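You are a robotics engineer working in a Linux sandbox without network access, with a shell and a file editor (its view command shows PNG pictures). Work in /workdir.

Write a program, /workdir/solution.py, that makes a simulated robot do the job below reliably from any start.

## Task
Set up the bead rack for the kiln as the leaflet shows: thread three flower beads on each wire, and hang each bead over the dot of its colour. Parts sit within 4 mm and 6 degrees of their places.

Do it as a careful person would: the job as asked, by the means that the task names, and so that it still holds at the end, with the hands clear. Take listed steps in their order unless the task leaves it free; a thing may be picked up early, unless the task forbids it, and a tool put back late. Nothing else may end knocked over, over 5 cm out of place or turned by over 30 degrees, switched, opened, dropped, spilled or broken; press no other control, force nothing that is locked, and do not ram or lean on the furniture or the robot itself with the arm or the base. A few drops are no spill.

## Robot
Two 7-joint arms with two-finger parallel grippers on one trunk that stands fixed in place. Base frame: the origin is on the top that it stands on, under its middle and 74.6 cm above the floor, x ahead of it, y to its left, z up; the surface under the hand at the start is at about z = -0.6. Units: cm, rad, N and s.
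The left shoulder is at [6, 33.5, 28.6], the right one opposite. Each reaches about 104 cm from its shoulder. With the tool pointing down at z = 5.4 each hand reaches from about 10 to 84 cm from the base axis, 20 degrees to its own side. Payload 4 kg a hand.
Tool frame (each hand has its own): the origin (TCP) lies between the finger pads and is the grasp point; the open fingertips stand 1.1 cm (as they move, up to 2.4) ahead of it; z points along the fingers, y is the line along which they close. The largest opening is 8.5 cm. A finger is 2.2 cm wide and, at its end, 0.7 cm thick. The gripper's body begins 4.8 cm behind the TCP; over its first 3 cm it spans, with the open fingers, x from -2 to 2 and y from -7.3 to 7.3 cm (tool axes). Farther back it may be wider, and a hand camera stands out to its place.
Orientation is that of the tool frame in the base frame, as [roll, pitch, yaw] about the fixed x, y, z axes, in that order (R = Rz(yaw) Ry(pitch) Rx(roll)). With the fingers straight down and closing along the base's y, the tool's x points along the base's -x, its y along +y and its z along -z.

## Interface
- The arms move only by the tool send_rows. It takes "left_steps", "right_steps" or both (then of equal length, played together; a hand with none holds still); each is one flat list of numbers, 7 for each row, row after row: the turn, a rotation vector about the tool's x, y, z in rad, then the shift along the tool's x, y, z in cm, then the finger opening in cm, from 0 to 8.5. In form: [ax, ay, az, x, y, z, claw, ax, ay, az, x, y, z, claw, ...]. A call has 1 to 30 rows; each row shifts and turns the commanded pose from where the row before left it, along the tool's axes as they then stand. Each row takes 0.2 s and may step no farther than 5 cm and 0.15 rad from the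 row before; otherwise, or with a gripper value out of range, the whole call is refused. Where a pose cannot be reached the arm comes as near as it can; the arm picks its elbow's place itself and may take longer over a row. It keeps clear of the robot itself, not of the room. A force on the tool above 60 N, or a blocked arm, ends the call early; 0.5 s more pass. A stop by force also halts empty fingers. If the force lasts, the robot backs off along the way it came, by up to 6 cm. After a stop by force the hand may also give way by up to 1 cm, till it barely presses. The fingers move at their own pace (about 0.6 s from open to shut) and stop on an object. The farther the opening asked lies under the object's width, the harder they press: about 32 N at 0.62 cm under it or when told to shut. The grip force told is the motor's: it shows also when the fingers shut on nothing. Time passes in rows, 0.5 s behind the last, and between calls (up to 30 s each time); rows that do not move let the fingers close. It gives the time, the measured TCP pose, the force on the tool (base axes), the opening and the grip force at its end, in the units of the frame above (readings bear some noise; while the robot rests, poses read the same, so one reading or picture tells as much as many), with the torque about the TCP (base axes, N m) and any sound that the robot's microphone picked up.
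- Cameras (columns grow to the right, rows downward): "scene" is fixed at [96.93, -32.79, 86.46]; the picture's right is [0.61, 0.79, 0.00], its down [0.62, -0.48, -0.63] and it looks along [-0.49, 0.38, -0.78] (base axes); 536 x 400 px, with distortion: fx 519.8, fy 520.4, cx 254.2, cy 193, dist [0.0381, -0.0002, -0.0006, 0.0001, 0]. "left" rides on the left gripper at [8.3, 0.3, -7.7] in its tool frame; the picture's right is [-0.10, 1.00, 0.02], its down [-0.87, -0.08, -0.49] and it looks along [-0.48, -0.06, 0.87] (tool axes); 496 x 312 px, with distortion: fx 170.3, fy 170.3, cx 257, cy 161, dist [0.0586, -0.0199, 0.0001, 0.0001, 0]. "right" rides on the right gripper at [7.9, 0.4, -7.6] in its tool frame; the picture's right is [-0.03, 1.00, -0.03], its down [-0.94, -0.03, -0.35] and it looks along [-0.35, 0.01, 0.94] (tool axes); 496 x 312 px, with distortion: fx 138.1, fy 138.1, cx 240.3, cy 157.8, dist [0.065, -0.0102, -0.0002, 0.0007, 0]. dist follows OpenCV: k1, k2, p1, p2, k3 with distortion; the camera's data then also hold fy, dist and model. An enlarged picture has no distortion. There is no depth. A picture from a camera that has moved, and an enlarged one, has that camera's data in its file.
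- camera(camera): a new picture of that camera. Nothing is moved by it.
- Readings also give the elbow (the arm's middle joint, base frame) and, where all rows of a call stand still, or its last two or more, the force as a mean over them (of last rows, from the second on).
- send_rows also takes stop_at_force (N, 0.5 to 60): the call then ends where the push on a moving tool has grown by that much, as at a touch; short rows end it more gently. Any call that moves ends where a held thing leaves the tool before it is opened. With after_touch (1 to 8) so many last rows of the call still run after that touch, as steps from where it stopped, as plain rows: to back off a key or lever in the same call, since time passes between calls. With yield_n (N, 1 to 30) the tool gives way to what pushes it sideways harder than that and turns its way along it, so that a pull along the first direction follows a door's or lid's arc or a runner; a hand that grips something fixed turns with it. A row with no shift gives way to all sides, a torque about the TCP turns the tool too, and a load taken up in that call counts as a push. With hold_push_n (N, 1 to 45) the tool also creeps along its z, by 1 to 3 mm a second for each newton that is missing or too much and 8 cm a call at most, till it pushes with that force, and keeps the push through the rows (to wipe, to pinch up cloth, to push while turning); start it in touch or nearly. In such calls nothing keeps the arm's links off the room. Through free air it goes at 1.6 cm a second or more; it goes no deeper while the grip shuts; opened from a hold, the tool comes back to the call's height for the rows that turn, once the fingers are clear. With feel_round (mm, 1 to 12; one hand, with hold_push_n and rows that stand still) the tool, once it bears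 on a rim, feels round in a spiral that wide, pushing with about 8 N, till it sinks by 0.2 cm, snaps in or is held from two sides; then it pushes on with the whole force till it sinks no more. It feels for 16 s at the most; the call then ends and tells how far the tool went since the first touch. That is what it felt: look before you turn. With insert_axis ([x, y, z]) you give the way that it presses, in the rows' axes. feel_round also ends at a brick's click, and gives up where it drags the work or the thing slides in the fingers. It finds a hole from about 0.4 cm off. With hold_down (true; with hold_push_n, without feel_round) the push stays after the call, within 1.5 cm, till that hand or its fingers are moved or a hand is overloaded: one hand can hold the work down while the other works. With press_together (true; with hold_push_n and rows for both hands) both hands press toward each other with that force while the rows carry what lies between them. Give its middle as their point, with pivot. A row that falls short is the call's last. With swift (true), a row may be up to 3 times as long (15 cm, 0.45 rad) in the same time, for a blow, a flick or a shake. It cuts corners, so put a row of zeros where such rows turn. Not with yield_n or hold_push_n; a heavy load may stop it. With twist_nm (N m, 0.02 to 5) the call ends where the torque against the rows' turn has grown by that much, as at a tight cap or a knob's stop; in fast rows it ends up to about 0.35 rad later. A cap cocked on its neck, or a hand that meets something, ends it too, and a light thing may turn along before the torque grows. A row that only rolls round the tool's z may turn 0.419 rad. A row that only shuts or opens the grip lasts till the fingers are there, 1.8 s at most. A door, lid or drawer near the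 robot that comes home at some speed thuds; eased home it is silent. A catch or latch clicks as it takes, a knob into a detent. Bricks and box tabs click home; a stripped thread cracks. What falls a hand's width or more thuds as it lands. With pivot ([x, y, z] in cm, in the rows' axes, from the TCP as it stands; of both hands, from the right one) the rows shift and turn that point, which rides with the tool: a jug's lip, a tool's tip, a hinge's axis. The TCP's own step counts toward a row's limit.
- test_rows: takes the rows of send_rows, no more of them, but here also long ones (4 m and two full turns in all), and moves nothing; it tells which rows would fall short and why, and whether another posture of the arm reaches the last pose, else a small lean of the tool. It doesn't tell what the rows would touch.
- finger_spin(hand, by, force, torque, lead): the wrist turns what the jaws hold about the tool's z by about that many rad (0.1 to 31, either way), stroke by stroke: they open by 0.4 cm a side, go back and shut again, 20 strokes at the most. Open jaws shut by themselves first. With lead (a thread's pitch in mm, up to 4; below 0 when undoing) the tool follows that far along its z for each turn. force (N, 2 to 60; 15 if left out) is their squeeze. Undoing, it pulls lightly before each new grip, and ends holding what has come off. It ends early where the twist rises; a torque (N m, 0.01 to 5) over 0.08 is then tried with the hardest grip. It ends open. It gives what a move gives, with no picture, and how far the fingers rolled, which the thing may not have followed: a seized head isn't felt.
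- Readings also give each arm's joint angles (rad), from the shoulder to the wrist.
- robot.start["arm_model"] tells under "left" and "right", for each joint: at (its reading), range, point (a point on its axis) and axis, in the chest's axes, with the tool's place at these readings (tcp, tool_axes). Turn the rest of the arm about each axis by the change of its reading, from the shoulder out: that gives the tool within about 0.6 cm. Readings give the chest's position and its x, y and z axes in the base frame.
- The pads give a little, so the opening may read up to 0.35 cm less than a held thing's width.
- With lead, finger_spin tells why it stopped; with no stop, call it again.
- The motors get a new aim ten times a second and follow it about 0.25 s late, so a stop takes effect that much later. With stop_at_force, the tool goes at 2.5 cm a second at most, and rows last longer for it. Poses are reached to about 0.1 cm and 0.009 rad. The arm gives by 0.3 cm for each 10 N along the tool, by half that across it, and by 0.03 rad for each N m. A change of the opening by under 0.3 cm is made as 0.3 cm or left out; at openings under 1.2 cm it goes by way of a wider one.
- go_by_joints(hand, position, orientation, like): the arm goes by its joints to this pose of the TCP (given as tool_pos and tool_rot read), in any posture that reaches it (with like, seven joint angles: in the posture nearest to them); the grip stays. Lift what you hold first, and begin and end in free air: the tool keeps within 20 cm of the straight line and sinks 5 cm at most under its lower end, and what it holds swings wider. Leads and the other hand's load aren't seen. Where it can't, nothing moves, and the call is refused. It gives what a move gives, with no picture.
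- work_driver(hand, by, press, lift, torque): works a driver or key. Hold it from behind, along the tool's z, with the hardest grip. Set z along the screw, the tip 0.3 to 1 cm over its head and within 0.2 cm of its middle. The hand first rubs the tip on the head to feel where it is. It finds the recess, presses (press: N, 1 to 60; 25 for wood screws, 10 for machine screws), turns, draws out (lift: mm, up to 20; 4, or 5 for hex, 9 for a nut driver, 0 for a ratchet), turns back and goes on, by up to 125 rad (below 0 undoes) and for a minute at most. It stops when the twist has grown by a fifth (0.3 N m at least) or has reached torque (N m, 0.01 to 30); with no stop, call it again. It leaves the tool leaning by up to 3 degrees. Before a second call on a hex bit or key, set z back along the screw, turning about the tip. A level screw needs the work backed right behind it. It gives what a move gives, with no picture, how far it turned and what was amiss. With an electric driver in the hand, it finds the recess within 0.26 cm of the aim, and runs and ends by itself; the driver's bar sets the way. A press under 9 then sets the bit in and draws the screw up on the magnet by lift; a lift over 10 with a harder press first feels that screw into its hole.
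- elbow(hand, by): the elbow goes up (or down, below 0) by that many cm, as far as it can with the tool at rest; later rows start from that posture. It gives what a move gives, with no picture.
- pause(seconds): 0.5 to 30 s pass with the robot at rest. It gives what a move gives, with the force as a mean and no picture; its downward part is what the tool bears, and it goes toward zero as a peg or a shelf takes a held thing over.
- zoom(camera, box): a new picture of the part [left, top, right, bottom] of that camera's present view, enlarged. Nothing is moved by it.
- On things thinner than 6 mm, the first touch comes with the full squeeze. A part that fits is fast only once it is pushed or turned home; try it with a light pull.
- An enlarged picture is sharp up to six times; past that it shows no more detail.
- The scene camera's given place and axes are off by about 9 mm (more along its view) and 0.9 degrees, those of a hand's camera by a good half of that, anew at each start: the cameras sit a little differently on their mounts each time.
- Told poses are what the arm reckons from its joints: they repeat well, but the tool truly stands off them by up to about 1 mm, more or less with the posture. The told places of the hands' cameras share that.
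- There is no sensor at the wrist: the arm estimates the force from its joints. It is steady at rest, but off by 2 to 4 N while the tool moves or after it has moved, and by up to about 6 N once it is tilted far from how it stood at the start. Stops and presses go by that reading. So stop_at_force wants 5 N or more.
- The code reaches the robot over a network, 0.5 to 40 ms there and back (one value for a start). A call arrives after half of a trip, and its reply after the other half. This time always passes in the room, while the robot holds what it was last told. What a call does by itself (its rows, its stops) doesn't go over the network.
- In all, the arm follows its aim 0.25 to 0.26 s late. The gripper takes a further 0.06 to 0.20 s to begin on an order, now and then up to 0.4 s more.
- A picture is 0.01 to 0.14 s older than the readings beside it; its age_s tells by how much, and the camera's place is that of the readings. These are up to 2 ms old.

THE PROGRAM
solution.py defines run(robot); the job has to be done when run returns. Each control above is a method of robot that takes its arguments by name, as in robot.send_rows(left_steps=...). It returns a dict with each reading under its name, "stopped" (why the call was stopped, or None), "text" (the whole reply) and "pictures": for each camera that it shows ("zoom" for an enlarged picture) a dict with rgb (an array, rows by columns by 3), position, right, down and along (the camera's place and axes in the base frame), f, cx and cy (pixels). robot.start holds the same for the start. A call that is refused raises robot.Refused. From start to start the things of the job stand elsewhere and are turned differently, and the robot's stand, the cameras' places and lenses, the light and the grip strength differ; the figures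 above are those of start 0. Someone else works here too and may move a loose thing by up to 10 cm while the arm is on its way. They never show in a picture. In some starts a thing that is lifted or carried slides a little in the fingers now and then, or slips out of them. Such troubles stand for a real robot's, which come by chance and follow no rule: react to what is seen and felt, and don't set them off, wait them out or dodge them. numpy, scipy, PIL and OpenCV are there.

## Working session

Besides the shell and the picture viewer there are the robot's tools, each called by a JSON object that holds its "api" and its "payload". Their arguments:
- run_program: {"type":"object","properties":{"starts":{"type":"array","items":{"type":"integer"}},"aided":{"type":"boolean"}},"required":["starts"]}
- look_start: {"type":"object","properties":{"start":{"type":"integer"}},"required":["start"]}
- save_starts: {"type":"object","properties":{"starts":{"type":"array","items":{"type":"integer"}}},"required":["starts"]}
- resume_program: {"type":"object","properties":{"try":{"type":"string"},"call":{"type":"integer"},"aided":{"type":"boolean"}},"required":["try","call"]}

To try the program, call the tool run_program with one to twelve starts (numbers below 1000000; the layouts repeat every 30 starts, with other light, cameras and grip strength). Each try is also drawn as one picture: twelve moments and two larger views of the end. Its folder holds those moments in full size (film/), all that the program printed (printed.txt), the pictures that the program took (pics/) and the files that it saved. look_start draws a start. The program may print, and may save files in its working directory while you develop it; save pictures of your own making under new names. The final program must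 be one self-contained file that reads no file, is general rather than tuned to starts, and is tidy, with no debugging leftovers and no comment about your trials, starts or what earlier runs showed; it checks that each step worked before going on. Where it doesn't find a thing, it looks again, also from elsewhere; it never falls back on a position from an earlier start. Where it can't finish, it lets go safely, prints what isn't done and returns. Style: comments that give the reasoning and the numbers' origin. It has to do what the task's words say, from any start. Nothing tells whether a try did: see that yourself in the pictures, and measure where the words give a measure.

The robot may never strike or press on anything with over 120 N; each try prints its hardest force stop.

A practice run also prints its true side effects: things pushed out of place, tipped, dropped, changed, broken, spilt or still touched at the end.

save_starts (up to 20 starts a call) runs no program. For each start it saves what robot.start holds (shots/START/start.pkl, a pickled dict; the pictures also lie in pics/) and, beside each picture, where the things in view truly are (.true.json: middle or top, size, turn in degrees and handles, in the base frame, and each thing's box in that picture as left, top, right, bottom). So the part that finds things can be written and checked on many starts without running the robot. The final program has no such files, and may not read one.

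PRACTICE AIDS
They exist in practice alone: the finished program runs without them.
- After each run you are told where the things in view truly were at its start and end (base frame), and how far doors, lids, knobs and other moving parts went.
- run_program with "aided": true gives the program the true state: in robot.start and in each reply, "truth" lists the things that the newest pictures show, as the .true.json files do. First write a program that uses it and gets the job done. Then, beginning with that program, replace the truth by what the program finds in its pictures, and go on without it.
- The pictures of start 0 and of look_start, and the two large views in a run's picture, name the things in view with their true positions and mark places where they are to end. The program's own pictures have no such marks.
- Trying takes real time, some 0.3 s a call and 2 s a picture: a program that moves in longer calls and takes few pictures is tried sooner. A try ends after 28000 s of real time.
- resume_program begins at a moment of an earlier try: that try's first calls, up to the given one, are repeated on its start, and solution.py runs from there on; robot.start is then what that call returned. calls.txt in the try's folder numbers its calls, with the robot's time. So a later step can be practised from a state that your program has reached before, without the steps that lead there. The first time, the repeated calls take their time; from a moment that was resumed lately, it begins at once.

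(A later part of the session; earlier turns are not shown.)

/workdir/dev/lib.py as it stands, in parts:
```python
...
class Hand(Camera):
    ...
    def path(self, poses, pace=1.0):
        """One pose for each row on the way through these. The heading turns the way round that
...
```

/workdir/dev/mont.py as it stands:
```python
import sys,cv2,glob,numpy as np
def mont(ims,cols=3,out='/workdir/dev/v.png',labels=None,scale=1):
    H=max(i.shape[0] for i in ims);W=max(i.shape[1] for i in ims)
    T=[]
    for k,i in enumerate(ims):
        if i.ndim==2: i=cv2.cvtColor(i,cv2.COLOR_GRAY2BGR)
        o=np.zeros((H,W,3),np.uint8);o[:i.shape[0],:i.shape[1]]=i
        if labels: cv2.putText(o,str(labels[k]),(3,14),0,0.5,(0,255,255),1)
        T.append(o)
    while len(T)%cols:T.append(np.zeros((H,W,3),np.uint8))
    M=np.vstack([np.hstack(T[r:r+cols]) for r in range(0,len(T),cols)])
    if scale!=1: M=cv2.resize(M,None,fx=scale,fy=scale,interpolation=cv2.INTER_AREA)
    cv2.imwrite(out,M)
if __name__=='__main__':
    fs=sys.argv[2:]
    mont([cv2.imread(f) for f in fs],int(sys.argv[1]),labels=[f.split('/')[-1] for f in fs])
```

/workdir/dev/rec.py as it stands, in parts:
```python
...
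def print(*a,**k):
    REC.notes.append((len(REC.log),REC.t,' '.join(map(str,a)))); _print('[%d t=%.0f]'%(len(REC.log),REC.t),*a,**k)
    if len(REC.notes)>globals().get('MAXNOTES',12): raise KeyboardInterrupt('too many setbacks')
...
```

{"api": "run_program", "payload": {"starts": [122,136,127,135], "aided": true}}

```text
start 122: the program ran to its end; ended at 967 s after 898 calls; force stops 0; side effects: none; picture: runs/033_start122/film.png
truly, at the start (base frame, cm): notched end plate middle [56.9, -18.9, 4.4], turned 117.0 degrees; notched end plate middle [62.3, -27.8, 4.4], turned -31.0 degrees; bead wire middle [19.7, 4.0, 2.9], turned -40.0 degrees; flower bead middle [74.1, -35.8, 1.8], turned -33.0 degrees; flower bead middle [75.4, -23.7, 1.8], turned -129.0 degrees; flower bead middle [56.3, 7.5, 1.3], turned 15.0 degrees; bead wire middle [22.3, 7.0, 2.9], turned -40.0 degrees; flower bead middle [28.7, 26.7, 1.8], turned -123.0 degrees; flower bead middle [80.4, -33.5, 0.6], turned 86.0 degrees; flower bead middle [57.7, 0.1, 1.8], turned 142.0 degrees; bead wire middle [24.8, 10.0, 2.9], turned -40.0 degrees; flower bead middle [33.7, 18.9, 1.8], turned -9.0 degrees; flower bead middle [35.5, 14.8, 1.8], turned -167.0 degrees; flower bead middle [78.0, -14.6, 1.8], turned 5.0 degrees; grog cup middle [44.7, -42.0, 4.4], turned 134.0 degrees; bead rack foot middle [45.4, -7.5, 2.4], turned 140.0 degrees
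truly, at the end (base frame, cm): notched end plate middle [39.6, -2.0, 6.0], turned 139.0 degrees; notched end plate middle [51.7, -12.5, 6.0], turned -41.0 degrees; bead wire middle [49.0, -3.4, 8.3], turned -41.0 degrees; flower bead middle [45.8, -14.0, 8.1], turned -131.0 degrees; flower bead middle [49.1, -10.2, 8.1], turned -132.0 degrees; flower bead middle [38.8, -8.0, 8.1], turned 53.0 degrees; bead wire middle [45.6, -7.2, 8.3], turned -41.0 degrees; flower bead middle [45.6, -0.4, 8.1], turned 49.0 degrees; flower bead middle [52.4, -6.5, 8.1], turned 49.0 degrees; flower bead middle [42.1, -4.2, 8.1], turned -131.0 degrees; bead wire middle [42.3, -11.0, 8.3], turned -41.0 degrees; flower bead middle [45.7, -7.2, 8.1], turned 49.0 degrees; flower bead middle [49.0, -3.4, 8.1], turned -131.0 degrees; flower bead middle [42.3, -11.0, 8.1], turned 49.0 degrees; grog cup middle [44.7, -42.0, 4.4], turned 134.0 degrees; bead rack leaflet middle [18.2, -21.6, 13.2], turned 141.0 degrees
[212 t=217] Setback: a bead is not where it was.
off [ 0.16 -2.94  0.  ] -0.175 -> [0.08 0.13 0.  ] -0.005 9s
tilted
off [2.52 2.75 0.  ] 0.018 -> [0.09 0.11 0.  ] -0.007 9s
tilted
tilted
off [0.11 1.36 0.  ] 0.045 -> [-0.04  0.03  0.  ] -0.004 11s
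[897 t=967] The rack is set up.
real 1318 s cpu 45 s

start 136: the program ran to its end; ended at 920 s after 858 calls; force stops 0; side effects: none; picture: runs/033_start136/film.png
truly, at the start (base frame, cm): notched end plate middle [53.3, -10.9, 3.4], turned -63.0 degrees; notched end plate middle [57.4, -19.1, 3.4], turned -36.0 degrees; bead wire middle [20.1, 14.8, 1.9], turned -47.0 degrees; flower bead middle [63.1, 3.4, 0.9], turned 23.0 degrees; flower bead middle [67.8, -27.5, 0.9], turned -33.0 degrees; flower bead middle [61.0, -33.6, 0.9], turned 86.0 degrees; bead wire middle [22.9, 17.4, 1.9], turned -47.0 degrees; flower bead middle [27.7, 42.9, 0.4], turned -40.0 degrees; flower bead middle [27.2, 23.4, 0.9], turned 18.0 degrees; flower bead middle [22.9, 6.8, 0.9], turned -57.0 degrees; bead wire middle [25.8, 20.1, 1.9], turned -47.0 degrees; flower bead middle [63.8, -38.6, -0.3], turned -143.0 degrees; flower bead middle [70.9, -22.7, 0.9], turned 63.0 degrees; flower bead middle [58.6, 11.0, 0.4], turned -107.0 degrees; bead rack leaflet middle [25.1, -25.6, 12.3], turned 126.0 degrees; bead rack board middle [45.3, 2.7, 0.9], turned 133.0 degrees
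truly, at the end (base frame, cm): notched end plate middle [38.3, 6.7, 4.9], turned -47.0 degrees; notched end plate middle [48.9, -4.6, 4.9], turned -47.0 degrees; bead wire middle [47.1, 4.5, 7.1], turned -47.0 degrees; flower bead middle [40.7, 4.4, 6.9], turned 43.0 degrees; flower bead middle [40.2, -2.2, 6.9], turned 43.0 degrees; flower bead middle [37.0, 1.1, 6.9], turned 43.0 degrees; bead wire middle [43.6, 1.2, 7.1], turned -47.0 degrees; flower bead middle [44.2, 7.6, 6.9], turned -137.0 degrees; flower bead middle [50.2, 1.2, 6.9], turned 43.0 degrees; flower bead middle [47.1, 4.4, 6.9], turned -137.0 degrees; bead wire middle [40.2, -2.3, 7.1], turned -47.0 degrees; flower bead middle [43.7, 1.2, 6.9], turned -137.0 degrees; flower bead middle [43.2, -5.4, 6.9], turned 43.0 degrees; flower bead middle [46.8, -2.1, 6.9], turned 44.0 degrees; bead rack leaflet middle [25.1, -25.6, 12.3], turned 126.0 degrees
[215 t=225] Setback: a bead is not where it was.
off [ 0.34 -2.27  0.  ] -0.147 -> [-0.01 -0.03  0.  ] 0.001 14s
tilted
off [-0.57  0.68  0.  ] 0.076 -> [0.02 0.02 0.  ] 0.002 5s
tilted
tilted
off [0.63 0.47 0.  ] -0.072 -> [-0.02  0.04  0.  ] 0.0 6s
[857 t=920] The rack is set up.
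real 1257 s cpu 38 s

start 127: the program ran to its end; ended at 1094 s after 981 calls; force stops 0; side effects: none; picture: runs/033_start127/film.png
truly, at the start (base frame, cm): notched end plate middle [25.0, -9.9, 3.6], turned 86.0 degrees; notched end plate middle [22.3, -15.8, 3.6], turned -93.0 degrees; bead wire middle [54.6, 23.3, 2.1], turned -136.0 degrees; flower bead middle [10.5, -15.5, 1.0], turned -2.0 degrees; flower bead middle [72.8, 5.4, 0.6], turned 17.0 degrees; flower bead middle [50.9, -16.0, 0.5], turned 72.0 degrees; bead wire middle [57.3, 20.5, 2.1], turned -136.0 degrees; flower bead middle [52.3, 30.6, -0.2], turned 58.0 degrees; flower bead middle [9.1, -19.7, 1.0], turned -19.0 degrees; flower bead middle [51.3, -9.5, 1.0], turned -12.0 degrees; bead wire middle [60.1, 17.7, 2.1], turned -136.0 degrees; flower bead middle [36.2, 10.8, 1.0], turned 130.0 degrees; flower bead middle [19.9, -29.2, 1.0], turned -175.0 degrees; flower bead middle [25.9, -31.8, 1.0], turned -118.0 degrees; bead rack foot middle [41.0, -0.6, 1.6], turned 44.0 degrees; bead rack leaflet middle [24.1, 25.3, 12.4], turned 37.0 degrees
truly, at the end (base frame, cm): notched end plate middle [46.6, 4.9, 5.1], turned 44.0 degrees; notched end plate middle [35.4, -6.0, 5.1], turned -136.0 degrees; bead wire middle [44.4, -4.1, 7.3], turned 44.0 degrees; flower bead middle [44.3, 2.5, 7.1], turned -46.0 degrees; flower bead middle [37.7, 3.0, 7.1], turned -46.0 degrees; flower bead middle [41.1, -0.6, 7.1], turned 134.0 degrees; bead wire middle [41.1, -0.6, 7.3], turned 44.0 degrees; flower bead middle [37.8, -3.7, 7.1], turned -46.0 degrees; flower bead middle [41.2, -7.3, 7.1], turned 134.0 degrees; flower bead middle [34.5, -0.1, 7.1], turned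 -46.0 degrees; bead wire middle [37.7, 3.0, 7.3], turned 44.0 degrees; flower bead middle [40.9, 6.1, 7.1], turned -46.0 degrees; flower bead middle [44.4, -4.2, 7.1], turned 134.0 degrees; flower bead middle [47.7, -1.0, 7.1], turned 134.0 degrees; grog cup middle [43.1, 55.6, 3.7], turned 136.0 degrees; bead rack leaflet middle [24.1, 25.3, 12.4], turned 37.0 degrees
[232 t=264] Setback: a part slipped out of the left hand.
off [ 2.2  -1.34  0.  ] -0.004 -> [ 0.02 -0.01  0.  ] -0.0 9s
tilted
off [-0.34 -0.77  0.  ] 0.143 -> [-0.02 -0.03  0.  ] -0.001 10s
tilted
tilted
off [ 0.56 -0.34  0.  ] 0.049 -> [-0.02 -0.02  0.  ] 0.001 11s
[980 t=1094] The rack is set up.
real 1497 s cpu 47 s

start 135: the program ran to its end; ended at 1067 s after 947 calls; force stops 1, the hardest at 60 N; side effects: none; picture: runs/033_start135/film.png
truly, at the start (base frame, cm): notched end plate middle [53.7, -21.4, 3.6], turned -37.0 degrees; notched end plate middle [57.6, -29.5, 3.6], turned -51.0 degrees; bead wire middle [24.4, 5.2, 2.2], turned -51.0 degrees; flower bead middle [50.1, 7.0, 1.1], turned 77.0 degrees; flower bead middle [67.8, -33.9, 1.1], turned 46.0 degrees; flower bead middle [28.8, 12.6, 1.1], turned -1.0 degrees; bead wire middle [27.3, 7.5, 2.2], turned -51.0 degrees; flower bead middle [23.4, 0.5, 1.1], turned 36.0 degrees; flower bead middle [77.1, -18.2, 0.0], turned 143.0 degrees; flower bead middle [45.9, 18.6, 0.0], turned -3.0 degrees; bead wire middle [30.2, 9.9, 2.2], turned -51.0 degrees; flower bead middle [82.0, -35.5, 0.0], turned -177.0 degrees; flower bead middle [53.1, 2.8, 1.1], turned -103.0 degrees; flower bead middle [72.3, -23.1, 1.1], turned -151.0 degrees; bead rack leaflet middle [31.2, -31.9, 12.6], turned 134.0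 degrees; bead rack foot middle [45.9, -9.7, 1.7], turned 129.0 degrees
truly, at the end (base frame, cm): notched end plate middle [41.2, -4.0, 5.0], turned -51.0 degrees; notched end plate middle [50.5, -15.5, 5.0], turned -51.0 degrees; bead wire middle [38.6, 14.2, 0.7], turned -52.0 degrees; flower bead middle [43.3, -6.5, 7.0], turned -36.0 degrees; flower bead middle [48.6, -13.0, 7.0], turned 39.0 degrees; flower bead middle [46.0, -9.8, 7.0], turned -122.0 degrees; bead wire middle [46.0, -9.8, 7.2], turned -51.0 degrees; flower bead middle [64.4, -18.7, 1.1], turned -2.0 degrees; flower bead middle [39.5, -9.4, 7.0], turned -142.0 degrees; flower bead middle [63.3, -20.8, 1.8], turned -32.0 degrees; bead wire middle [42.1, -12.6, 7.2], turned -51.0 degrees; flower bead middle [57.2, -17.1, 1.1], turned 164.0 degrees; flower bead middle [44.8, -16.0, 7.0], turned 38.0 degrees; flower bead middle [42.1, -12.7, 7.0], turned -141.0 degrees; bead rack leaflet middle [31.2, -31.9, 12.6], turned 134.0 degrees; grog cup middle [38.7, -67.8, 3.9], turned 134.0 degrees
[217 t=213] Setback: the fingers did not close on a wire.
off [ 1.19 -3.73  0.  ] 0.051 -> [ 0.04 -0.    0.  ] -0.002 10s
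tilted
off [ 3.42 -0.22  0.  ] -0.049 -> [0.06 0.03 0.  ] 0.001 14s
[865 t=971] Setback: the left hand could not reach.
tilted
[876 t=988] Setback: the left hand could not reach.
[883 t=996] Setback: the left hand could not reach.
[890 t=1004] Setback: the left hand could not reach.
[897 t=1012] Setback: the left hand could not reach.
[904 t=1020] Setback: the left hand could not reach.
[911 t=1029] Setback: the left hand could not reach.
[918 t=1037] Setback: the left hand could not reach.
[925 t=1045] Setback: the left hand could not reach.
[933 t=1054] Setback: the left hand could not reach.
[946 t=1067] Not done: the far wire, the last check of the near wire, the last check of the middle wire
real 1352 s cpu 39 s
```

```bash
cd /workdir; python3 dev/show.py 135 850 890 | cut -c1-260; grep -n -i "stop\|force" runs/033_start135/calls.txt | grep -v stop_at_force | head
```

```text
033_start135 rack (array([45.88, -9.79,  0.51]), np.float64(2.246), np.float64(0.929))
850 951.1 r thread>go>follow n11 [46.8   2.47 25.3 ] o2.69 F[ 1.  2. -2.]
851 951.1 r thread>look
      fit Tip steel [45.68  9.58 12.67] -> [45.65  9.75 12.35] ax [ 0.09 -0.49  0.87] m1.00 [851]
      fit Bead blue [46.67  3.35 23.74] -> [46.71  3.35 23.73] ax [ 0.08 -0.49  0.87] m1.00 [851]
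852 952.0 r thread>settle>follow n1 [46.72  3.63 23.21] o2.69 F[ 0.  1. -1.]
853 955.6 r thread>feel n15 [46.16  6.36 18.29] o2.69 F[ 0.  1. -1.]
854 956.7 r thread>grip n1 [46.16  6.36 18.3 ] o3.92 F[ 0.  1. -1.]
855 957.6 r thread>move_by>follow n2 [46.89  2.43 25.25] o3.92 F[ 1.  1. -0.]
856 957.6 l has_arrived>look
      fit Bead blue [45.79  8.94 13.77] -> [45.75  8.9  13.81] ax [ 0.09 -0.49  0.87] m0.94 [856]
858 960.8 r _hang>hang_wire>go>park>follow n12 [ 43.99 -39.96  32.18] o3.92 F[ 0.  1. -1.]
860 964.8 l _hang>hang_wire>go>follow n15 [47.62 -4.48 12.51] o0.36 F[-0. -1.  0.]
861 964.8 l _hang>hang_wire>check_foot>look
862 965.6 l _hang>hang_wire>settle>follow n1 [47.64 -4.43 10.61] o0.36 F[ 0.  1. -0.]
863 967.3 l _hang>hang_wire>feel n6 [47.53 -4.46  8.94] o0.36 F[-1.  0.  1.]
864 968.1 l _hang>hang_wire>t>tilt_wire>grip n1 [47.54 -4.48  8.98] o0.36 F[-1.  0.  1.]
865 970.8 l _hang>hang_wire>t>tilt_wire>follow n27 [48.75 -5.91 13.76] o0.36 F[-0. -2. -1.]
  *** Setback: the left hand could not reach.
867 972.9 l _hang>hang_wire>go>follow n7 [47.61 -4.55 12.64] o0.36 F[3. 0. 1.]
868 972.9 l _hang>hang_wire>check_foot>look
869 973.7 l _hang>hang_wire>settle>follow n1 [47.65 -4.49 10.48] o0.36 F[-1. -1.  0.]
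870 975.3 l _hang>hang_wire>feel n5 [47.54 -4.51  9.07] o0.36 F[ 0. -0.  1.]
871 976.0 l _hang>hang_wire>t>tilt_wire>grip n1 [47.54 -4.5   9.05] o0.36 F[-0. -0.  1.]
872 982.7 l _hang>hang_wire>t>tilt_wire>follow n25 [47.67 -4.75 10.18] o0.36 F[ 2. -1. -1.]
873 983.6 l _hang>hang_wire>t>tilt_wire>follow
874 984.5 l _hang>hang_wire>t>tilt_wire>follow n2 [47.57 -4.45  9.06] o0.36 F[ 0. -0.  0.]
875 985.3 l _hang>hang_wire>t>tilt_wire>grip n1 [47.55 -4.44  9.06] o0.36 F[ 0. -0. -0.]
876 988.0 l _hang>hang_wire>t>tilt_wire>follow n27 [48.75 -6.05 13.95] o0.36 F[ 0. -2.  0.]
  *** Setback: the left hand could not reach.
878 990.2 l _hang>hang_wire>go>follow n7 [47.63 -4.46 12.55] o0.36 F[ 1. -2. -1.]
879 990.2 l _hang>hang_wire>check_foot>look
880 991.0 l _hang>hang_wire>settle>follow n1 [47.67 -4.44 10.52] o0.36 F[ 0. -0. -0.]
881 992.5 l _hang>hang_wire>feel n5 [47.5  -4.54  8.94] o0.36 F[-0. -1.  0.]
882 993.3 l _hang>hang_wire>t>tilt_wire>grip n1 [47.52 -4.55  8.97] o0.36 F[-0. -1.  0.]
883 996.0 l _hang>hang_wire>t>tilt_wire>follow n27 [48.72 -6.03 13.81] o0.36 F[-0. -1. -1.]
  *** Setback: the left hand could not reach.
885 998.2 l _hang>hang_wire>go>follow n7 [47.54 -4.48 12.57] o0.36 F[ 1. -2.  1.]
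886 998.2 l _hang>hang_wire>check_foot>look
887 999.0 l _hang>hang_wire>settle>follow n1 [47.54 -4.46 10.48] o0.36 F[-2. -0. -0.]
888 1000.6 l _hang>hang_wire>feel n5 [47.61 -4.51  9.  ] o0.36 F[ 1. -2.  0.]
889 1001.3 l _hang>hang_wire>t>tilt_wire>grip n1 [47.62 -4.52  9.02] o0.36 F[ 1. -2.  0.]
890 1004.1 l _hang>hang_wire>t>tilt_wire>follow n27 [48.82 -6.1  13.81] o0.36 F[ 0. -3. -1.]
  *** Setback: the left hand could not reach.
```

View /workdir/runs/033_start135/film.png

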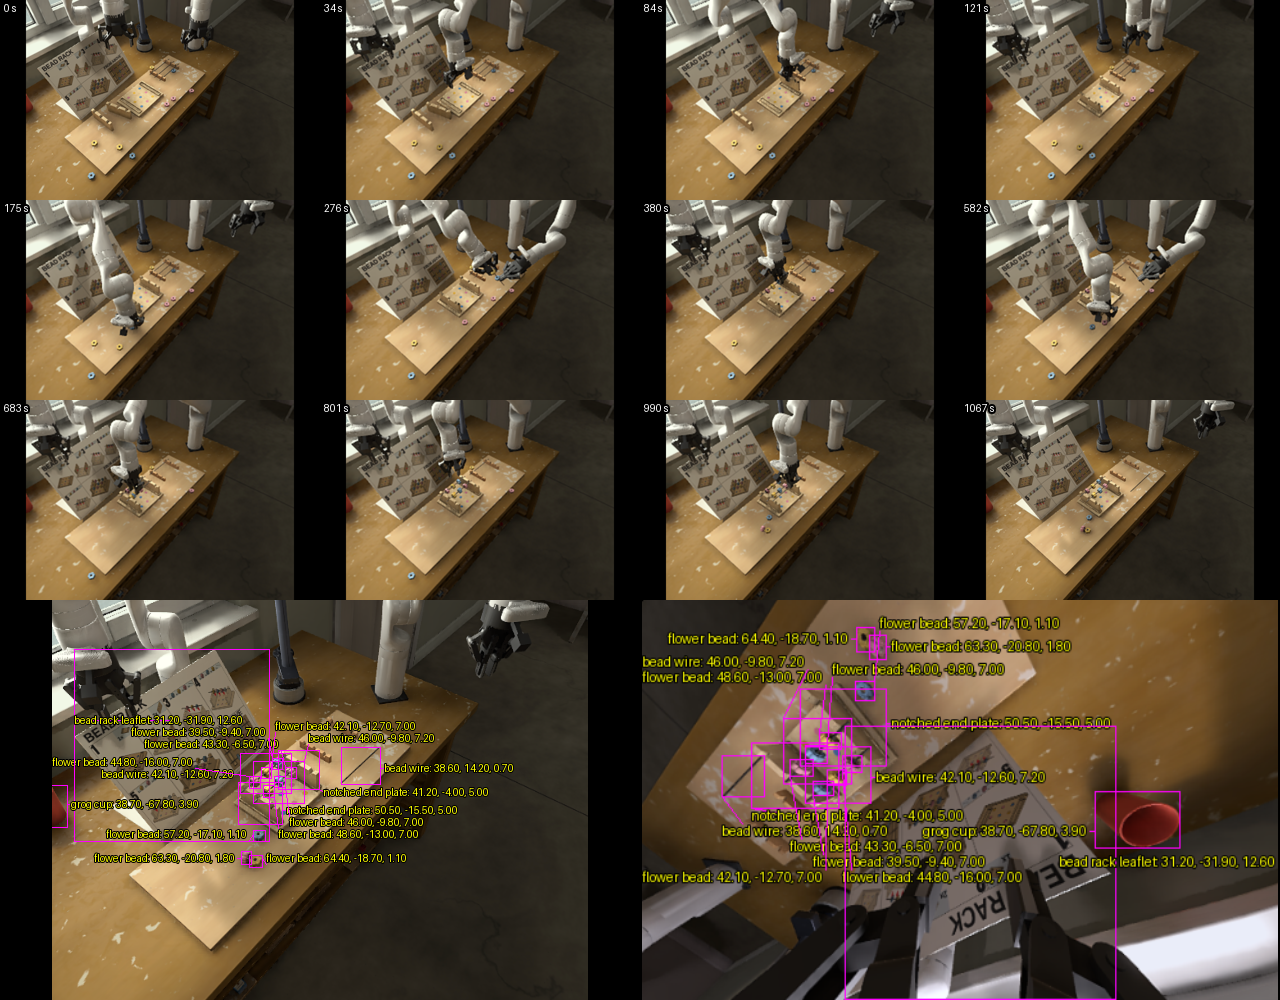

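```bash
cd /workdir && cat dev/data.py | head -40; cat dev/state.py; python3 dev/show.py 135 925 947 | cut -c1-220; python3 dev/show.py 135 | grep -i -B3 -A3 "stop\|60" | grep -i -B4 -A4 "stop" | cut -c1-220 | head -60
```

```text
import sys,pickle,glob,json,os,numpy as np,cv2
sys.path.insert(0,'/workdir/dev')
from lib import *
from mont import mont
class Run:
    def __init__(s,name):
        s.name=name; d=s.dir='/workdir/runs/'+name; P=pickle.load(open(d+'/log.pkl','rb')); s.start=P['start']; s.log=P['log']; s.extra=P['extra'] or {}
        s.rack=Rack(*s.extra['rack']) if 'rack' in s.extra else None
        fs=sorted(glob.glob(d+'/pics/*_zoom.png'),key=lambda f:int(os.path.basename(f).split('_')[0])); s.z=[e for e in s.log if e['call']=='zoom']
        for i,e in enumerate(s.log): e['i']=i+1
        for e,f in zip(s.z[::-1],fs[::-1]): e['file']=f
    def cast(s):
        if not hasattr(s,'_c'):
            f='/tmp/wb_'+s.name
            if 'cast' in s.extra: s._c=s.extra['cast']; s.pal=Palette.__new__(Palette); s.pal.__dict__=s.extra['pal']; return s._c
            if not os.path.exists(f):
                S={}
                for e in s.z:
                    if 'sight_dots' in e['stack'] or 'find_foot' in e['stack']: S.setdefault(e['kw']['camera'],[]).append(find_dots(s.pic(e,False),s.rack.top,12,0.05)[1])
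                pickle.dump(S,open(f,'wb'))
            S=pickle.load(open(f,'rb')); s.pal=Palette(np.array([np.median([x[d][4:6] for v in S.values() for x in v if d in x],0) for d in range(9)]))
            s._c={c:np.median([p[6:] for x in v for p in x.values()],0)+s.pal.grey for c,v in S.items() if any(v)}
        return s._c
    def pic(s,e,wb=True):
        c=e['corr'] if np.any(e['corr']) else s.extra.get('corr',{}).get(e['kw']['camera'],e['corr'])
        p=Picture(dict(e['pic'],rgb=cv2.imread(e['file'])[:,:,::-1].copy()),c,s.cast().get(e['kw']['camera'],[0,0]) if wb else [0,0]); p.e=e; return p
    def tagged(s,tag): return [s.pic(e) for e in s.z if (e['tag']==tag if isinstance(e['tag'],str) else tag in e['tag']['name'])]
def runs(pat='01[01]_*'):
    return [r for r in (Run(os.path.basename(d)) for d in sorted(glob.glob('/workdir/runs/'+pat))) if r.rack]
def bgr(p): return p.rgb[:,:,::-1].copy()

def palette(r):
    f=r.dir+'/pal.pkl'
    if not os.path.exists('/tmp/pal_'+r.name):
        top=r.rack.at(0,0,FOOT_TOP); H={}
        for p in r.tagged('cal')[:12]:
            for k,s in find_dots(p,top,12,0.05,5)[1].items(): H.setdefault(k,[]).append(s[4:])
        pickle.dump(np.array([np.median(H[k],0) for k in range(9)]),open('/tmp/pal_'+r.name,'wb'))
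    return Palette(pickle.load(open('/tmp/pal_'+r.name,'rb')))
def facing(p,X,half=2.2,step=0.042):
# state.py: job(RUN, CALL) -> a Job in the state of that call (no robot)
import sys,pickle,os
sys.path.insert(0,'/workdir/dev'); os.chdir('/workdir')
import lib
from lib import *
np.set_printoptions(precision=2,suppress=True,linewidth=200)
class R:
    class Refused(Exception): pass
def job(run,k):
    P=pickle.load(open('runs/%s/log.pkl'%run,'rb')); X=P['extra']; r=R(); r.start=P['start']; J=Job(r); k-=X.get('offset',0)
    S=[e['state'] for e in P['log'][:k] if 'state' in e][-1]
    for e in P['log'][:k]: J.left.readings.update({a:b for a,b in e.items() if a.startswith(('left_','right_'))})
    up=lambda L:[getattr(lib,p[0])(*p[1:5]) for p in L]
    J.rack,J.board=Rack(*S['rack']),Rack(*X['board']); J.palette=Palette.__new__(Palette); J.palette.__dict__=X['pal']; J.parts=up(S['parts']); J.trouble=S['trouble']
    for c in(J.left,J.right,J.scene): c.correction=X['corr'][c.name]
    for h,(l,w,a) in zip((J.left,J.right),S['hands']): h.load,h.load_width,h.asked=up(l),w,a
    return J
033_start135 rack (array([45.88, -9.79,  0.51]), np.float64(2.246), np.float64(0.929))
925 1045.2 l _hang>hang_wire>t>tilt_wire>follow n27 [48.72 -6.   13.95] o0.36 F[-0. -1. -1.]
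  *** Setback: the left hand could not reach.
927 1047.3 l _hang>hang_wire>go>follow n7 [47.61 -4.49 12.61] o0.36 F[ 1.  0. -1.]
928 1047.3 l _hang>hang_wire>check_foot>look
929 1048.1 l _hang>hang_wire>settle>follow n1 [47.59 -4.48 10.37] o0.36 F[ 0. -0.  1.]
930 1049.0 l _hang>hang_wire>settle>follow n1 [47.62 -4.5  10.6 ] o0.36 F[-0. -1.  0.]
931 1050.8 l _hang>hang_wire>feel n6 [47.56 -4.47  9.01] o0.36 F[-0. -1.  1.]
932 1051.5 l _hang>hang_wire>t>tilt_wire>grip n1 [47.57 -4.49  9.06] o0.36 F[-0. -1.  1.]
933 1054.3 l _hang>hang_wire>t>tilt_wire>follow n27 [48.84 -6.06 13.89] o0.36 F[ 0. -2.  1.]
  *** Setback: the left hand could not reach.
935 1057.7 l withdraw>set_down>go>follow n11 [36.7  16.57  5.32] o0.36 F[1. 1. 1.]
936 1059.3 l withdraw>set_down>feel n5 [36.67 16.6   3.88] o0.36 F[ 0. -2.  1.]
937 1060.2 l withdraw>set_down>release>grip n1 [36.66 16.61  3.88] o1.60 F[ 0. -2.  1.]
938 1061.1 l withdraw>set_down>release>move_by>follow n1 [36.75 16.59  7.39] o1.60 F[ 0. -1. -0.]
940 1062.7 l withdraw>set_down>inspect>look>go>follow n5 [35.04 18.01 19.96] o1.60 F[-1. -0. -2.]
941 1062.7 l withdraw>set_down>inspect>look>look
943 1064.4 l withdraw>set_down>inspect>look>go>follow n5 [27.02 11.49 19.95] o1.60 F[ 1.  0. -0.]
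944 1064.4 l withdraw>set_down>inspect>look>look
      fit Wire steel [38.57 14.2   2.13] -> [38.56 14.16  0.66] ax [ 0.62 -0.78  0.  ] m0.98 [941, 944]
      fit ThreadedBead blue [38.56 14.16  0.49] -> [38.56 14.15  0.49] ax [ 0.62 -0.78  0.  ] m0.00 [941, 944]
      fit ThreadedBead pink [38.56 14.16  0.49] -> [38.56 14.15  0.49] ax [ 0.62 -0.78  0.  ] m0.00 [941, 944]
      fit ThreadedBead yellow [38.56 14.16  0.49] -> [41.6  10.44  0.49] ax [ 0.62 -0.78  0.  ] m0.07 [941, 944]
946 1067.3 l withdraw>park>follow n10 [43.93 40.17 31.91] o1.60 F[ 1. -0. -2.]
  *** Not done: the far wire, the last check of the near wire, the last check of the middle wire
24 27.7 l survey>calibrate>go>follow n4 [43.3  -9.18  9.05] o8.51 F[ 1. -2.  1.]
25 27.7 l survey>calibrate>sight_dots>look
26 29.1 l survey>calibrate>feel_foot>follow n3 [46.99 -9.67  6.26] o0.00 F[ 3.  0. -0.]
27 32.7 l survey>calibrate>feel_foot>feel n30 [47.02 -9.68  4.36] o0.00 F[-1.  0.  1.] STOP stopped in row 16 (left hand):
28 34.4 l survey>calibrate>feel_foot>move_by>follow n3 [46.99 -9.61 14.38] o8.48 F[ 1. -1. -1.]
30 37.9 l survey>calibrate>go>park>follow n14 [44.   39.96 32.16] o8.48 F[ 1. -2. -1.]
32 41.3 r survey>calibrate>go>follow n14 [ 46.01 -10.82  20.46] o8.51 F[1. 1. 1.]
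--
47 52.5 r survey>calibrate>go>follow n4 [42.34 -9.31  9.54] o8.51 F[ 0.  1. -0.]
48 52.5 r survey>calibrate>sight_dots>look
49 53.7 r survey>calibrate>feel_foot>follow n3 [45.88 -9.67  6.55] o0.00 F[0. 1. 1.]
50 57.9 r survey>calibrate>feel_foot>feel n30 [45.87 -9.67  4.37] o0.00 F[0. 1. 0.] STOP stopped in row 18 (right hand)
51 59.0 r survey>calibrate>feel_foot>move_by>follow n3 [45.89 -9.69 14.4 ] o8.51 F[-0.  2.  0.]
52 59.0 r seat_plate>take_plate>search>sweeps>look
53 59.0 r seat_plate>take_plate>search>sweeps>look
--
--
--
      fit Plate wood [41.18 -3.99  7.99] -> [41.32 -3.88  8.31] ax [ 0.78  0.63 -0.  ] m0.82 [77]
      fit Plate wood [41.18 -3.99  7.99] -> [41.13 -4.03  8.07] ax [ 0.78  0.63 -0.04] m0.82 [77]
78 84.5 r seat_plate>lower_plate>settle>follow n1 [41.29 -4.01  9.59] o1.29 F[ 1.  0. -2.]
79 87.7 r seat_plate>lower_plate>feel n14 [41.25 -3.98  8.11] o1.29 F[ 0.  1. -2.] STOP stopped in row 13 (right hand)
80 88.7 r seat_plate>release>grip n1 [41.26 -3.98  8.11] o2.52 F[1. 0. 0.]
81 89.6 r seat_plate>release>move_by>follow n1 [41.26 -4.   11.65] o2.52 F[ 0.  0. -1.]
83 91.4 r seat_plate>inspect>look>go>follow n6 [ 39.15 -10.12  14.11] o2.52 F[ 1.  2. -1.]
--
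      fit Plate wood [ 50.45 -15.53   7.93] -> [ 50.41 -15.56   8.06] ax [0.78 0.63 0.  ] m0.82 [97]
      fit Plate wood [ 50.45 -15.53   7.93] -> [ 50.19 -15.74   7.98] ax [ 0.78  0.63 -0.07] m0.83 [97]
98 102.2 r seat_plate>lower_plate>settle>follow n1 [ 50.6  -15.55   9.54] o1.29 F[-0.  1. -1.]
99 105.6 r seat_plate>lower_plate>feel n14 [ 50.66 -15.56   8.04] o1.29 F[ 0.  1. -2.] STOP stopped in row 14 (right hand)
100 106.7 r seat_plate>release>grip n1 [ 50.68 -15.55   8.04] o2.52 F[-0.  1. -0.]
101 107.5 r seat_plate>release>move_by>follow n1 [ 50.61 -15.53  11.64] o2.52 F[0. 1. 0.]
103 109.3 r seat_plate>inspect>look>go>follow n6 [ 48.4  -21.73  14.07] o2.52 F[ 0.  0. -0.]
--
--
--
      fit Wire steel [30.18  9.8   2.13] -> [30.11  9.85  2.13] ax [ 0.62 -0.78  0.  ] m0.91 [214]
215 209.3 l take_wire>take>settle>follow n1 [28.23 12.29  6.94] o1.48 F[-0.  0. -2.]
216 211.1 l take_wire>take>feel n6 [28.28 12.18  4.45] o1.48 F[-0. -1.  1.]
217 212.6 l take_wire>take>grip n1 [28.25 12.14  4.69] o0.00 F[-0. -3.  3.] STOP stopped in row 1 (left hand): 
  *** Setback: the fingers did not close on a wire.
218 213.5 l recover>move_by>follow n2 [28.22 12.15 10.19] o0.00 F[ 2. -1. -2.]
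220 216.3 l recover>confirm_foot>look>go>park>follow n11 [43.98 40.06 31.99] o0.00 F[ 2. -1. -1.]
--
```

```bash
cd /workdir && python3 dev/show.py 135 205 232 | cut -c1-220; sed -n 107,141p src/50_job.py
```

```text
033_start135 rack (array([45.88, -9.79,  0.51]), np.float64(2.246), np.float64(0.929))
205 201.3 l make_handy>set_down>release>move_by>follow n1 [ 61.64 -10.15   6.51] o3.89 F[ 1. -2. -2.]
207 202.9 l make_handy>set_down>inspect>look>go>follow n5 [56.43 -8.41 14.14] o3.89 F[ 2. -2. -1.]
208 202.9 l make_handy>set_down>inspect>look>look
210 204.6 l make_handy>set_down>inspect>look>go>follow n4 [59.3  -0.72 13.99] o3.89 F[-0. -1.  0.]
211 204.6 l make_handy>set_down>inspect>look>look
      fit Bead pink [ 61.67 -10.13   1.16] -> [ 61.6  -10.17   1.22] ax [0.02 0.03 1.  ] m0.99 [208, 211]
      fit Bead pink [ 61.6  -10.17   1.16] -> [ 61.58 -10.17   1.16] ax [0. 0. 1.] m0.99 [208, 211]
213 208.5 l take_wire>take>approach>go>follow n11 [28.21 12.25  7.89] o1.48 F[ 1. -2. -1.]
214 208.5 l take_wire>take>look
      fit Wire steel [30.18  9.8   2.13] -> [30.11  9.85  2.13] ax [ 0.62 -0.78  0.  ] m0.91 [214]
215 209.3 l take_wire>take>settle>follow n1 [28.23 12.29  6.94] o1.48 F[-0.  0. -2.]
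216 211.1 l take_wire>take>feel n6 [28.28 12.18  4.45] o1.48 F[-0. -1.  1.]
217 212.6 l take_wire>take>grip n1 [28.25 12.14  4.69] o0.00 F[-0. -3.  3.] STOP stopped in row 1 (left hand): 
  *** Setback: the fingers did not close on a wire.
218 213.5 l recover>move_by>follow n2 [28.22 12.15 10.19] o0.00 F[ 2. -1. -2.]
220 216.3 l recover>confirm_foot>look>go>park>follow n11 [43.98 40.06 31.99] o0.00 F[ 2. -1. -1.]
222 218.9 r recover>confirm_foot>look>go>follow n9 [ 38.38 -15.98  13.92] o3.92 F[ 1.  1. -1.]
223 218.9 r recover>confirm_foot>look>look
224 218.9 r recover>confirm_foot>check_foot>look
226 221.0 r recover>inspect>look>go>follow n7 [26.89  0.59 14.07] o3.92 F[ 0. -0.  0.]
227 221.0 r recover>inspect>look>look
229 222.5 r recover>inspect>look>go>follow n4 [29.65  7.76 13.97] o3.92 F[ 0.  1. -1.]
230 222.5 r recover>inspect>look>look
      fit Wire steel [30.18  9.8   2.13] -> [30.2   9.79  2.26] ax [ 0.62 -0.78 -0.01] m0.90 [227, 230]
      fit ThreadedBead blue [30.2   9.79  2.06] -> [28.97 11.5   2.08] ax [ 0.62 -0.78 -0.01] m0.25 [227, 230]
      fit ThreadedBead pink [30.2   9.79  2.06] -> [28.3  12.16  2.08] ax [ 0.62 -0.78 -0.01] m0.01 [227, 230]
      fit ThreadedBead yellow [30.2   9.79  2.06] -> [33.66  5.9   2.02] ax [ 0.62 -0.78 -0.01] m0.06 [227, 230]
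232 226.8 r take_wire>take>approach>go>park>follow n14 [ 43.79 -40.16  32.08] o3.92 F[ 1. -0. -1.]
    def free_places(self, hand):
        """Poses that hold the load level just above a free spot of the board, best a handy one."""
        part = hand.load[0]
        lean = np.arctan2(part.axis[2], part.axis[0])
        if isinstance(part, Bead):
            # Leaning farther would bring the cameras down to the board. A bead tips back on its
            # face from up to 65 degrees, so it does the rest by itself.
            lean = np.clip(wrap(lean + np.pi / 2 - 0.3, np.pi) + 0.3, -0.5, 0.75)
        body = np.vstack([block((-1.1, 1.1), 0, fingertip(hand.opening)),
                          *(each.body() for each in hand.load)])
        things, options = KDTree(self.obstacles()[:, :2]), []
        for spot in self.board.place(block((-32, 37), (-5, 13), 0, step=3)):
            if isinstance(part, Wire):      # that is for the left hand, all else for the right
                cost = 0.3 * np.linalg.norm(spot - self.station())
            else:
                cost = (0.15 * np.linalg.norm(spot - self.board.at(-15, 10))
                        + 20 * (not self.handy(spot)))
            for heading in np.arange(12) * np.pi / 6 if self.floor(spot) < spot[2] + 0.1 else ():
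                axes = downward(self.board.angle + heading, lean)
                height = spot[2] + 0.25 - (body @ axes[2]).min()
                pos = np.r_[(spot - axes @ part.centre)[:2], height]
                room = things.query(pos[:2] + body[::3] @ axes[:2].T)[0].min()
                if room > 1:        # with 3.2 cm all round it can be gripped again from any side
                    options.append((cost + 4 * max(3.2 - room, 0) + self.strain(hand, pos, axes),
                                    pos, axes))
        return options

    def set_down(self, hand):
        """Lays the load on the board by touch, and sees that it stays there."""
        pos, _ = self.go(hand, self.free_places(hand), 1.5, hand_boxes(hand.opening + 1.2, 0))
        hand.feel(pos - hand.pos)
        part = self.release(hand, hand.opening + 1.2)
        if not self.inspect(part, hand):
            raise Setback(f"a {part.name} did not stay where it was laid")
```

```bash
cd /workdir && cat > /tmp/a.py <<'EOF'
import sys; sys.path.insert(0,'/workdir/dev')
from state import *
P=pickle.load(open('runs/033_start135/log.pkl','rb'))
L=P['log']
for k in (216,217,218,864,865,872):
    e=L[k-1]; print(k,{a:b for a,b in e.items() if a in('stopped','left_joint angles','left_tool_pos','left_tool_rot','left_opening','left_grasp_force')}); print((e.get('text') or '')[:700]); print()
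print(np.array(P['start']['arm_model']['left']['range']))
EOF
python3 /tmp/a.py; sed -n '216,219p' runs/033_start135/calls.txt | cut -c1-300; python3 dev/show.py 135 232 246 | cut -c1-200; sed -n 94,106p src/50_job.py; sed -n 391,408p src/50_job.py
```

```text
216 {'stopped': None, 'left_tool_pos': [28.28, 12.18, 4.45], 'left_tool_rot': [-3.136, 0.002, -0.899], 'left_opening': 1.48, 'left_grasp_force': 0.1, 'left_joint angles': [0.583, 0.529, -0.223, 2.304, 0.36, 0.342, -0.218]}
time: 211.1
left_tool_pos: [28.28, 12.18, 4.45]
left_tool_rot: [-3.136, 0.002, -0.899]
left_ft_force: [-0.3, -0.8, 0.9]
left_moment: [0.03, -0.08, 0.08]
left_opening: 1.48
left_grasp_force: 0.1
left_joint angles: [0.583, 0.529, -0.223, 2.304, 0.36, 0.342, -0.218]
left_elbow: [23.91, 21.8, 65.0]
right_tool_pos: [44.08, -39.96, 32.12]
right_tool_rot: [-3.142, 0.005, 0.0]
right_ft_force: [1.2, 0.1, -0.7]
right_moment: [-0.05, 0.12, -0.08]
right_opening: 3.92
right_grasp_force: 0.1
right_joint angles: [-0.213, 0.197, -0.037, 1.592, 0.009, 1.358, 0.175]
right_elbow: [13.91, -35.29, 69.88]
left joints allow a turn about the tool's z of: [4.189, -4.538]
chest position: [-0.01, 0.01, 28.58]
chest ax

217 {'stopped': 'stopped in row 1 (left hand): the force on the tool passed its limit at 60 N (the readings are from after the stop); the commanded pose is now the measured one', 'left_tool_pos': [28.25, 12.14, 4.69], 'left_tool_rot': [-3.136, 0.002, -0.901], 'left_opening': 0.0, 'left_grasp_force': 68.7, 'left_joint angles': [0.581, 0.522, -0.229, 2.302, 0.356, 0.349, -0.215]}
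time: 212.6
left_tool_pos: [28.25, 12.14, 4.69]
left_tool_rot: [-3.136, 0.002, -0.901]
left_ft_force: [-0.2, -2.9, 3.0]
left_mean force: [-0.46, -0.63, 2.88]
left_moment: [0.14, -0.08, -0.11]
left_opening: 0.0
left_grasp_force: 68.7
left_joint angles: [0.581, 0.522, -0.229, 2.302, 0.356, 0.349, -0.215]
left_elbow: [23.71, 21.99, 65.09]
right_tool_pos: [44.08, -39.96, 32.12]
right_tool_rot: [-3.142, 0.005, 0.0]
right_ft_force: [1.2, 0.1, -0.9]
right_mean force: [1.24, 0.11, -0.73]
right_moment: [-0.06, 0.11, -0.06]
right_opening: 3.92
right_grasp_force: 0.0
right_joint angles: [-0.213, 0.197, -0.037, 1.592, 0.009, 1.358, 0.175]
right_elbow: [13.91, -35.29, 69.88]
left joints allow a turn abou

218 {'stopped': None, 'left_tool_pos': [28.22, 12.15, 10.19], 'left_tool_rot': [-3.135, 0.0, -0.899], 'left_opening': 0.0, 'left_grasp_force': 69.3, 'left_joint angles': [0.482, 0.375, -0.347, 2.246, 0.253, 0.555, -0.122]}
time: 213.5
left_tool_pos: [28.22, 12.15, 10.19]
left_tool_rot: [-3.135, 0.0, -0.899]
left_ft_force: [1.5, -1.1, -1.8]
left_moment: [0.03, 0.07, -0.06]
left_opening: 0.0
left_grasp_force: 69.3
left_joint angles: [0.482, 0.375, -0.347, 2.246, 0.253, 0.555, -0.122]
left_elbow: [19.79, 26.5, 67.81]
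right_tool_pos: [44.08, -39.96, 32.11]
right_tool_rot: [-3.142, 0.005, 0.0]
right_ft_force: [1.2, 0.1, -0.8]
right_moment: [-0.06, 0.1, -0.05]
right_opening: 3.92
right_grasp_force: 0.1
right_joint angles: [-0.213, 0.197, -0.037, 1.592, 0.009, 1.358, 0.175]
right_elbow: [13.9, -35.3, 69.8]
left joints allow a turn about the tool's z of: [4.538, -4.538]
chest position: [-0.01, 0.01, 28.58]
chest axes:

864 {'stopped': None, 'left_tool_pos': [47.54, -4.48, 8.98], 'left_tool_rot': [3.142, 0.0, -0.89], 'left_opening': 0.36, 'left_grasp_force': 81.5, 'left_joint angles': [1.086, 0.871, 0.667, 1.398, -0.571, 1.068, 0.572]}
time: 968.1
left_tool_pos: [47.54, -4.48, 8.98]
left_tool_rot: [3.142, 0.0, -0.89]
left_ft_force: [-0.7, 0.2, 1.2]
left_mean force: [-0.64, 0.13, 1.26]
left_moment: [-0.05, -0.12, 0.0]
left_opening: 0.36
left_grasp_force: 81.5
left_joint angles: [1.086, 0.871, 0.667, 1.398, -0.571, 1.068, 0.572]
left_elbow: [21.69, 4.6, 55.4]
right_tool_pos: [44.0, -39.93, 32.17]
right_tool_rot: [3.134, 0.0, -0.002]
right_ft_force: [0.3, 1.3, -0.9]
right_mean force: [0.31, 1.31, -0.97]
right_moment: [-0.25, 0.27, -0.15]
right_opening: 3.92
right_grasp_force: 0.0
right_joint angles: [-0.253, 0.192, -0.091, 1.597, 0.024, 1.351, 0.157]
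right_elbow: [13.6, -35.49, 69.89]
left joints allow a turn about the tool's

865 {'stopped': None, 'left_tool_pos': [48.75, -5.91, 13.76], 'left_tool_rot': [-3.141, 0.458, -0.892], 'left_opening': 0.36, 'left_grasp_force': 81.7, 'left_joint angles': [0.86, 1.257, 0.639, 0.356, -0.485, 2.037, 0.269]}
time: 970.8
left_tool_pos: [48.75, -5.91, 13.76]
left_tool_rot: [-3.141, 0.458, -0.892]
left_ft_force: [-0.3, -1.7, -0.6]
left_moment: [0.31, -0.23, -0.19]
left_opening: 0.36
left_grasp_force: 81.7
left_joint angles: [0.86, 1.257, 0.639, 0.356, -0.485, 2.037, 0.269]
left_elbow: [32.69, 3.01, 41.18]
left hand out of reach, approached as far as the arm can: row 11 (row 11: joint 6 at its end (1 is at the shoulder); short by 0.4 cm and 0.035 rad)
right_tool_pos: [44.0, -39.93, 32.18]
right_tool_rot: [3.134, -0.002, -0.002]
right_ft_force: [0.4, 1.3, -1.0]
right_moment: [-0.25, 0.27, -0.15]
right_opening: 3.92
right_grasp_force: 0.0
right_joint angles: [-0.253, 0.192, -0.091, 1.597, 0.024, 1.351

872 {'stopped': None, 'left_tool_pos': [47.67, -4.75, 10.18], 'left_tool_rot': [-3.142, 0.091, -0.899], 'left_opening': 0.36, 'left_grasp_force': 81.5, 'left_joint angles': [0.674, 0.857, -0.136, 1.229, 0.126, 1.154, 0.075]}
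time: 982.7
left_tool_pos: [47.67, -4.75, 10.18]
left_tool_rot: [-3.142, 0.091, -0.899]
left_ft_force: [1.6, -1.1, -1.1]
left_moment: [0.31, 0.14, -0.08]
left_opening: 0.36
left_grasp_force: 81.5
left_joint angles: [0.674, 0.857, -0.136, 1.229, 0.126, 1.154, 0.075]
left_elbow: [31.1, 13.6, 56.2]
right_tool_pos: [44.0, -39.93, 32.16]
right_tool_rot: [3.134, 0.0, -0.002]
right_ft_force: [0.3, 1.3, -1.0]
right_moment: [-0.24, 0.27, -0.15]
right_opening: 3.92
right_grasp_force: 0.0
right_joint angles: [-0.253, 0.192, -0.091, 1.597, 0.024, 1.351, 0.157]
right_elbow: [13.6, -35.49, 69.89]
left joints allow a turn about the tool's z of: [3.491, -3.84]
chest position: [-0.01, 0.01, 28.58]
chest axes

[[-3.05  3.05]
 [-2.2   2.2 ]
 [-3.05  3.05]
 [ 0.03  2.53]
 [-3.05  3.05]
 [-2.04  2.04]
 [-3.05  3.05]]
216 211.1 s send_rows
217 212.6 s send_rows
218 213.5 s send_rows
219 213.6 s test_rows
033_start135 rack (array([45.88, -9.79,  0.51]), np.float64(2.246), np.float64(0.929))
232 226.8 r take_wire>take>approach>go>park>follow n14 [ 43.79 -40.16  32.08] o3.92 F[ 1. -0. -1.]
234 230.0 l take_wire>take>approach>go>follow n12 [28.27 12.18  7.7 ] o1.48 F[ 1. -2.  1.]
235 230.0 l take_wire>take>look
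      fit Wire steel [30.2   9.79  2.26] -> [30.28  9.66  2.25] ax [ 0.63 -0.78 -0.01] m0.91 [235]
236 230.8 l take_wire>take>settle>follow n1 [28.42 12.05  6.8 ] o1.48 F[ 1. -2. -0.]
237 232.6 l take_wire>take>feel n6 [28.36 12.02  4.26] o1.48 F[ 2. -1.  2.]
238 233.7 l take_wire>take>grip n1 [28.36 12.01  4.34] o0.36 F[ 2. -1.  1.]
240 236.9 l offer_wire>go>follow n10 [37.57 12.45 15.95] o0.36 F[ 0. -2.  1.]
241 239.4 l offer_wire>go>follow
242 241.0 l offer_wire>go>follow n5 [45.3  12.85 17.87] o0.36 F[ 1. -4.  0.]
243 242.8 l offer_wire>go>follow
244 243.9 l offer_wire>go>follow n3 [45.23 12.87 11.14] o0.36 F[ 2. -3.  1.]
246 246.8 r take_bead>take>approach>go>follow n11 [ 63.12 -16.2    6.54] o3.53 F[ 0.  1. -0.]
    def lengthwise_grips(self, hand, part, places, depths, width=0.0):
        """Poses with the pads along a part, at one of these places (counted towards the camera's
        side) and the fingertips one of these depths past its landmark. The first are best."""
        options = []
        for way, lean in product((part, part.reversed()), (0, 0.15, -0.15, 0.3, -0.3, 0.45, -0.45)):
            axes = way.axes * [1, -1, -1] @ turn([0, lean, 0])
            awkward = 5 * abs(lean) + self.strain(hand, part.centre, axes)
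            for place, depth in product(places, depths):
                tips = way.at(place * way.AXIS + way.landmark) + depth * axes[:, 2]
                cost = awkward + 2 * abs(place - places[0]) + 5 * (1 - depth / depths[0])
                options.append((cost, tips - fingertip(width) * axes[:, 2], axes))
        return options

    def take_wire(self, wire, row):
        """Grips a wire, if possible fit for threading."""
        load = [wire, *self.riders(wire)]
        places = [-WIRE_GRIP, *np.linspace(-5.7, 5.7, 20)]      # all lie between the plates
        grips = []
        for cost, pos, axes in self.lengthwise_grips(self.left, wire, places, WIRE_DEPTHS):
            fit = self.threadable([part.seen_from(pos, axes) for part in load], row)
            grips.append((cost + 15 * (not fit), pos, axes))
        try:
            self.take(self.left, wire, grips, 2 * WIRE_RADIUS * wire.scale, WIRE_SPARE)
        except NoWay:
            self.fetch_wire(wire)
        if len(load) > 1 and self.threadable(self.left.load, row):
            self.offer_wire()       # this gathers the beads at the fingers
        elif len(load) > 1:
            self.shed_beads(1)
            self.shed_beads(-1)
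```

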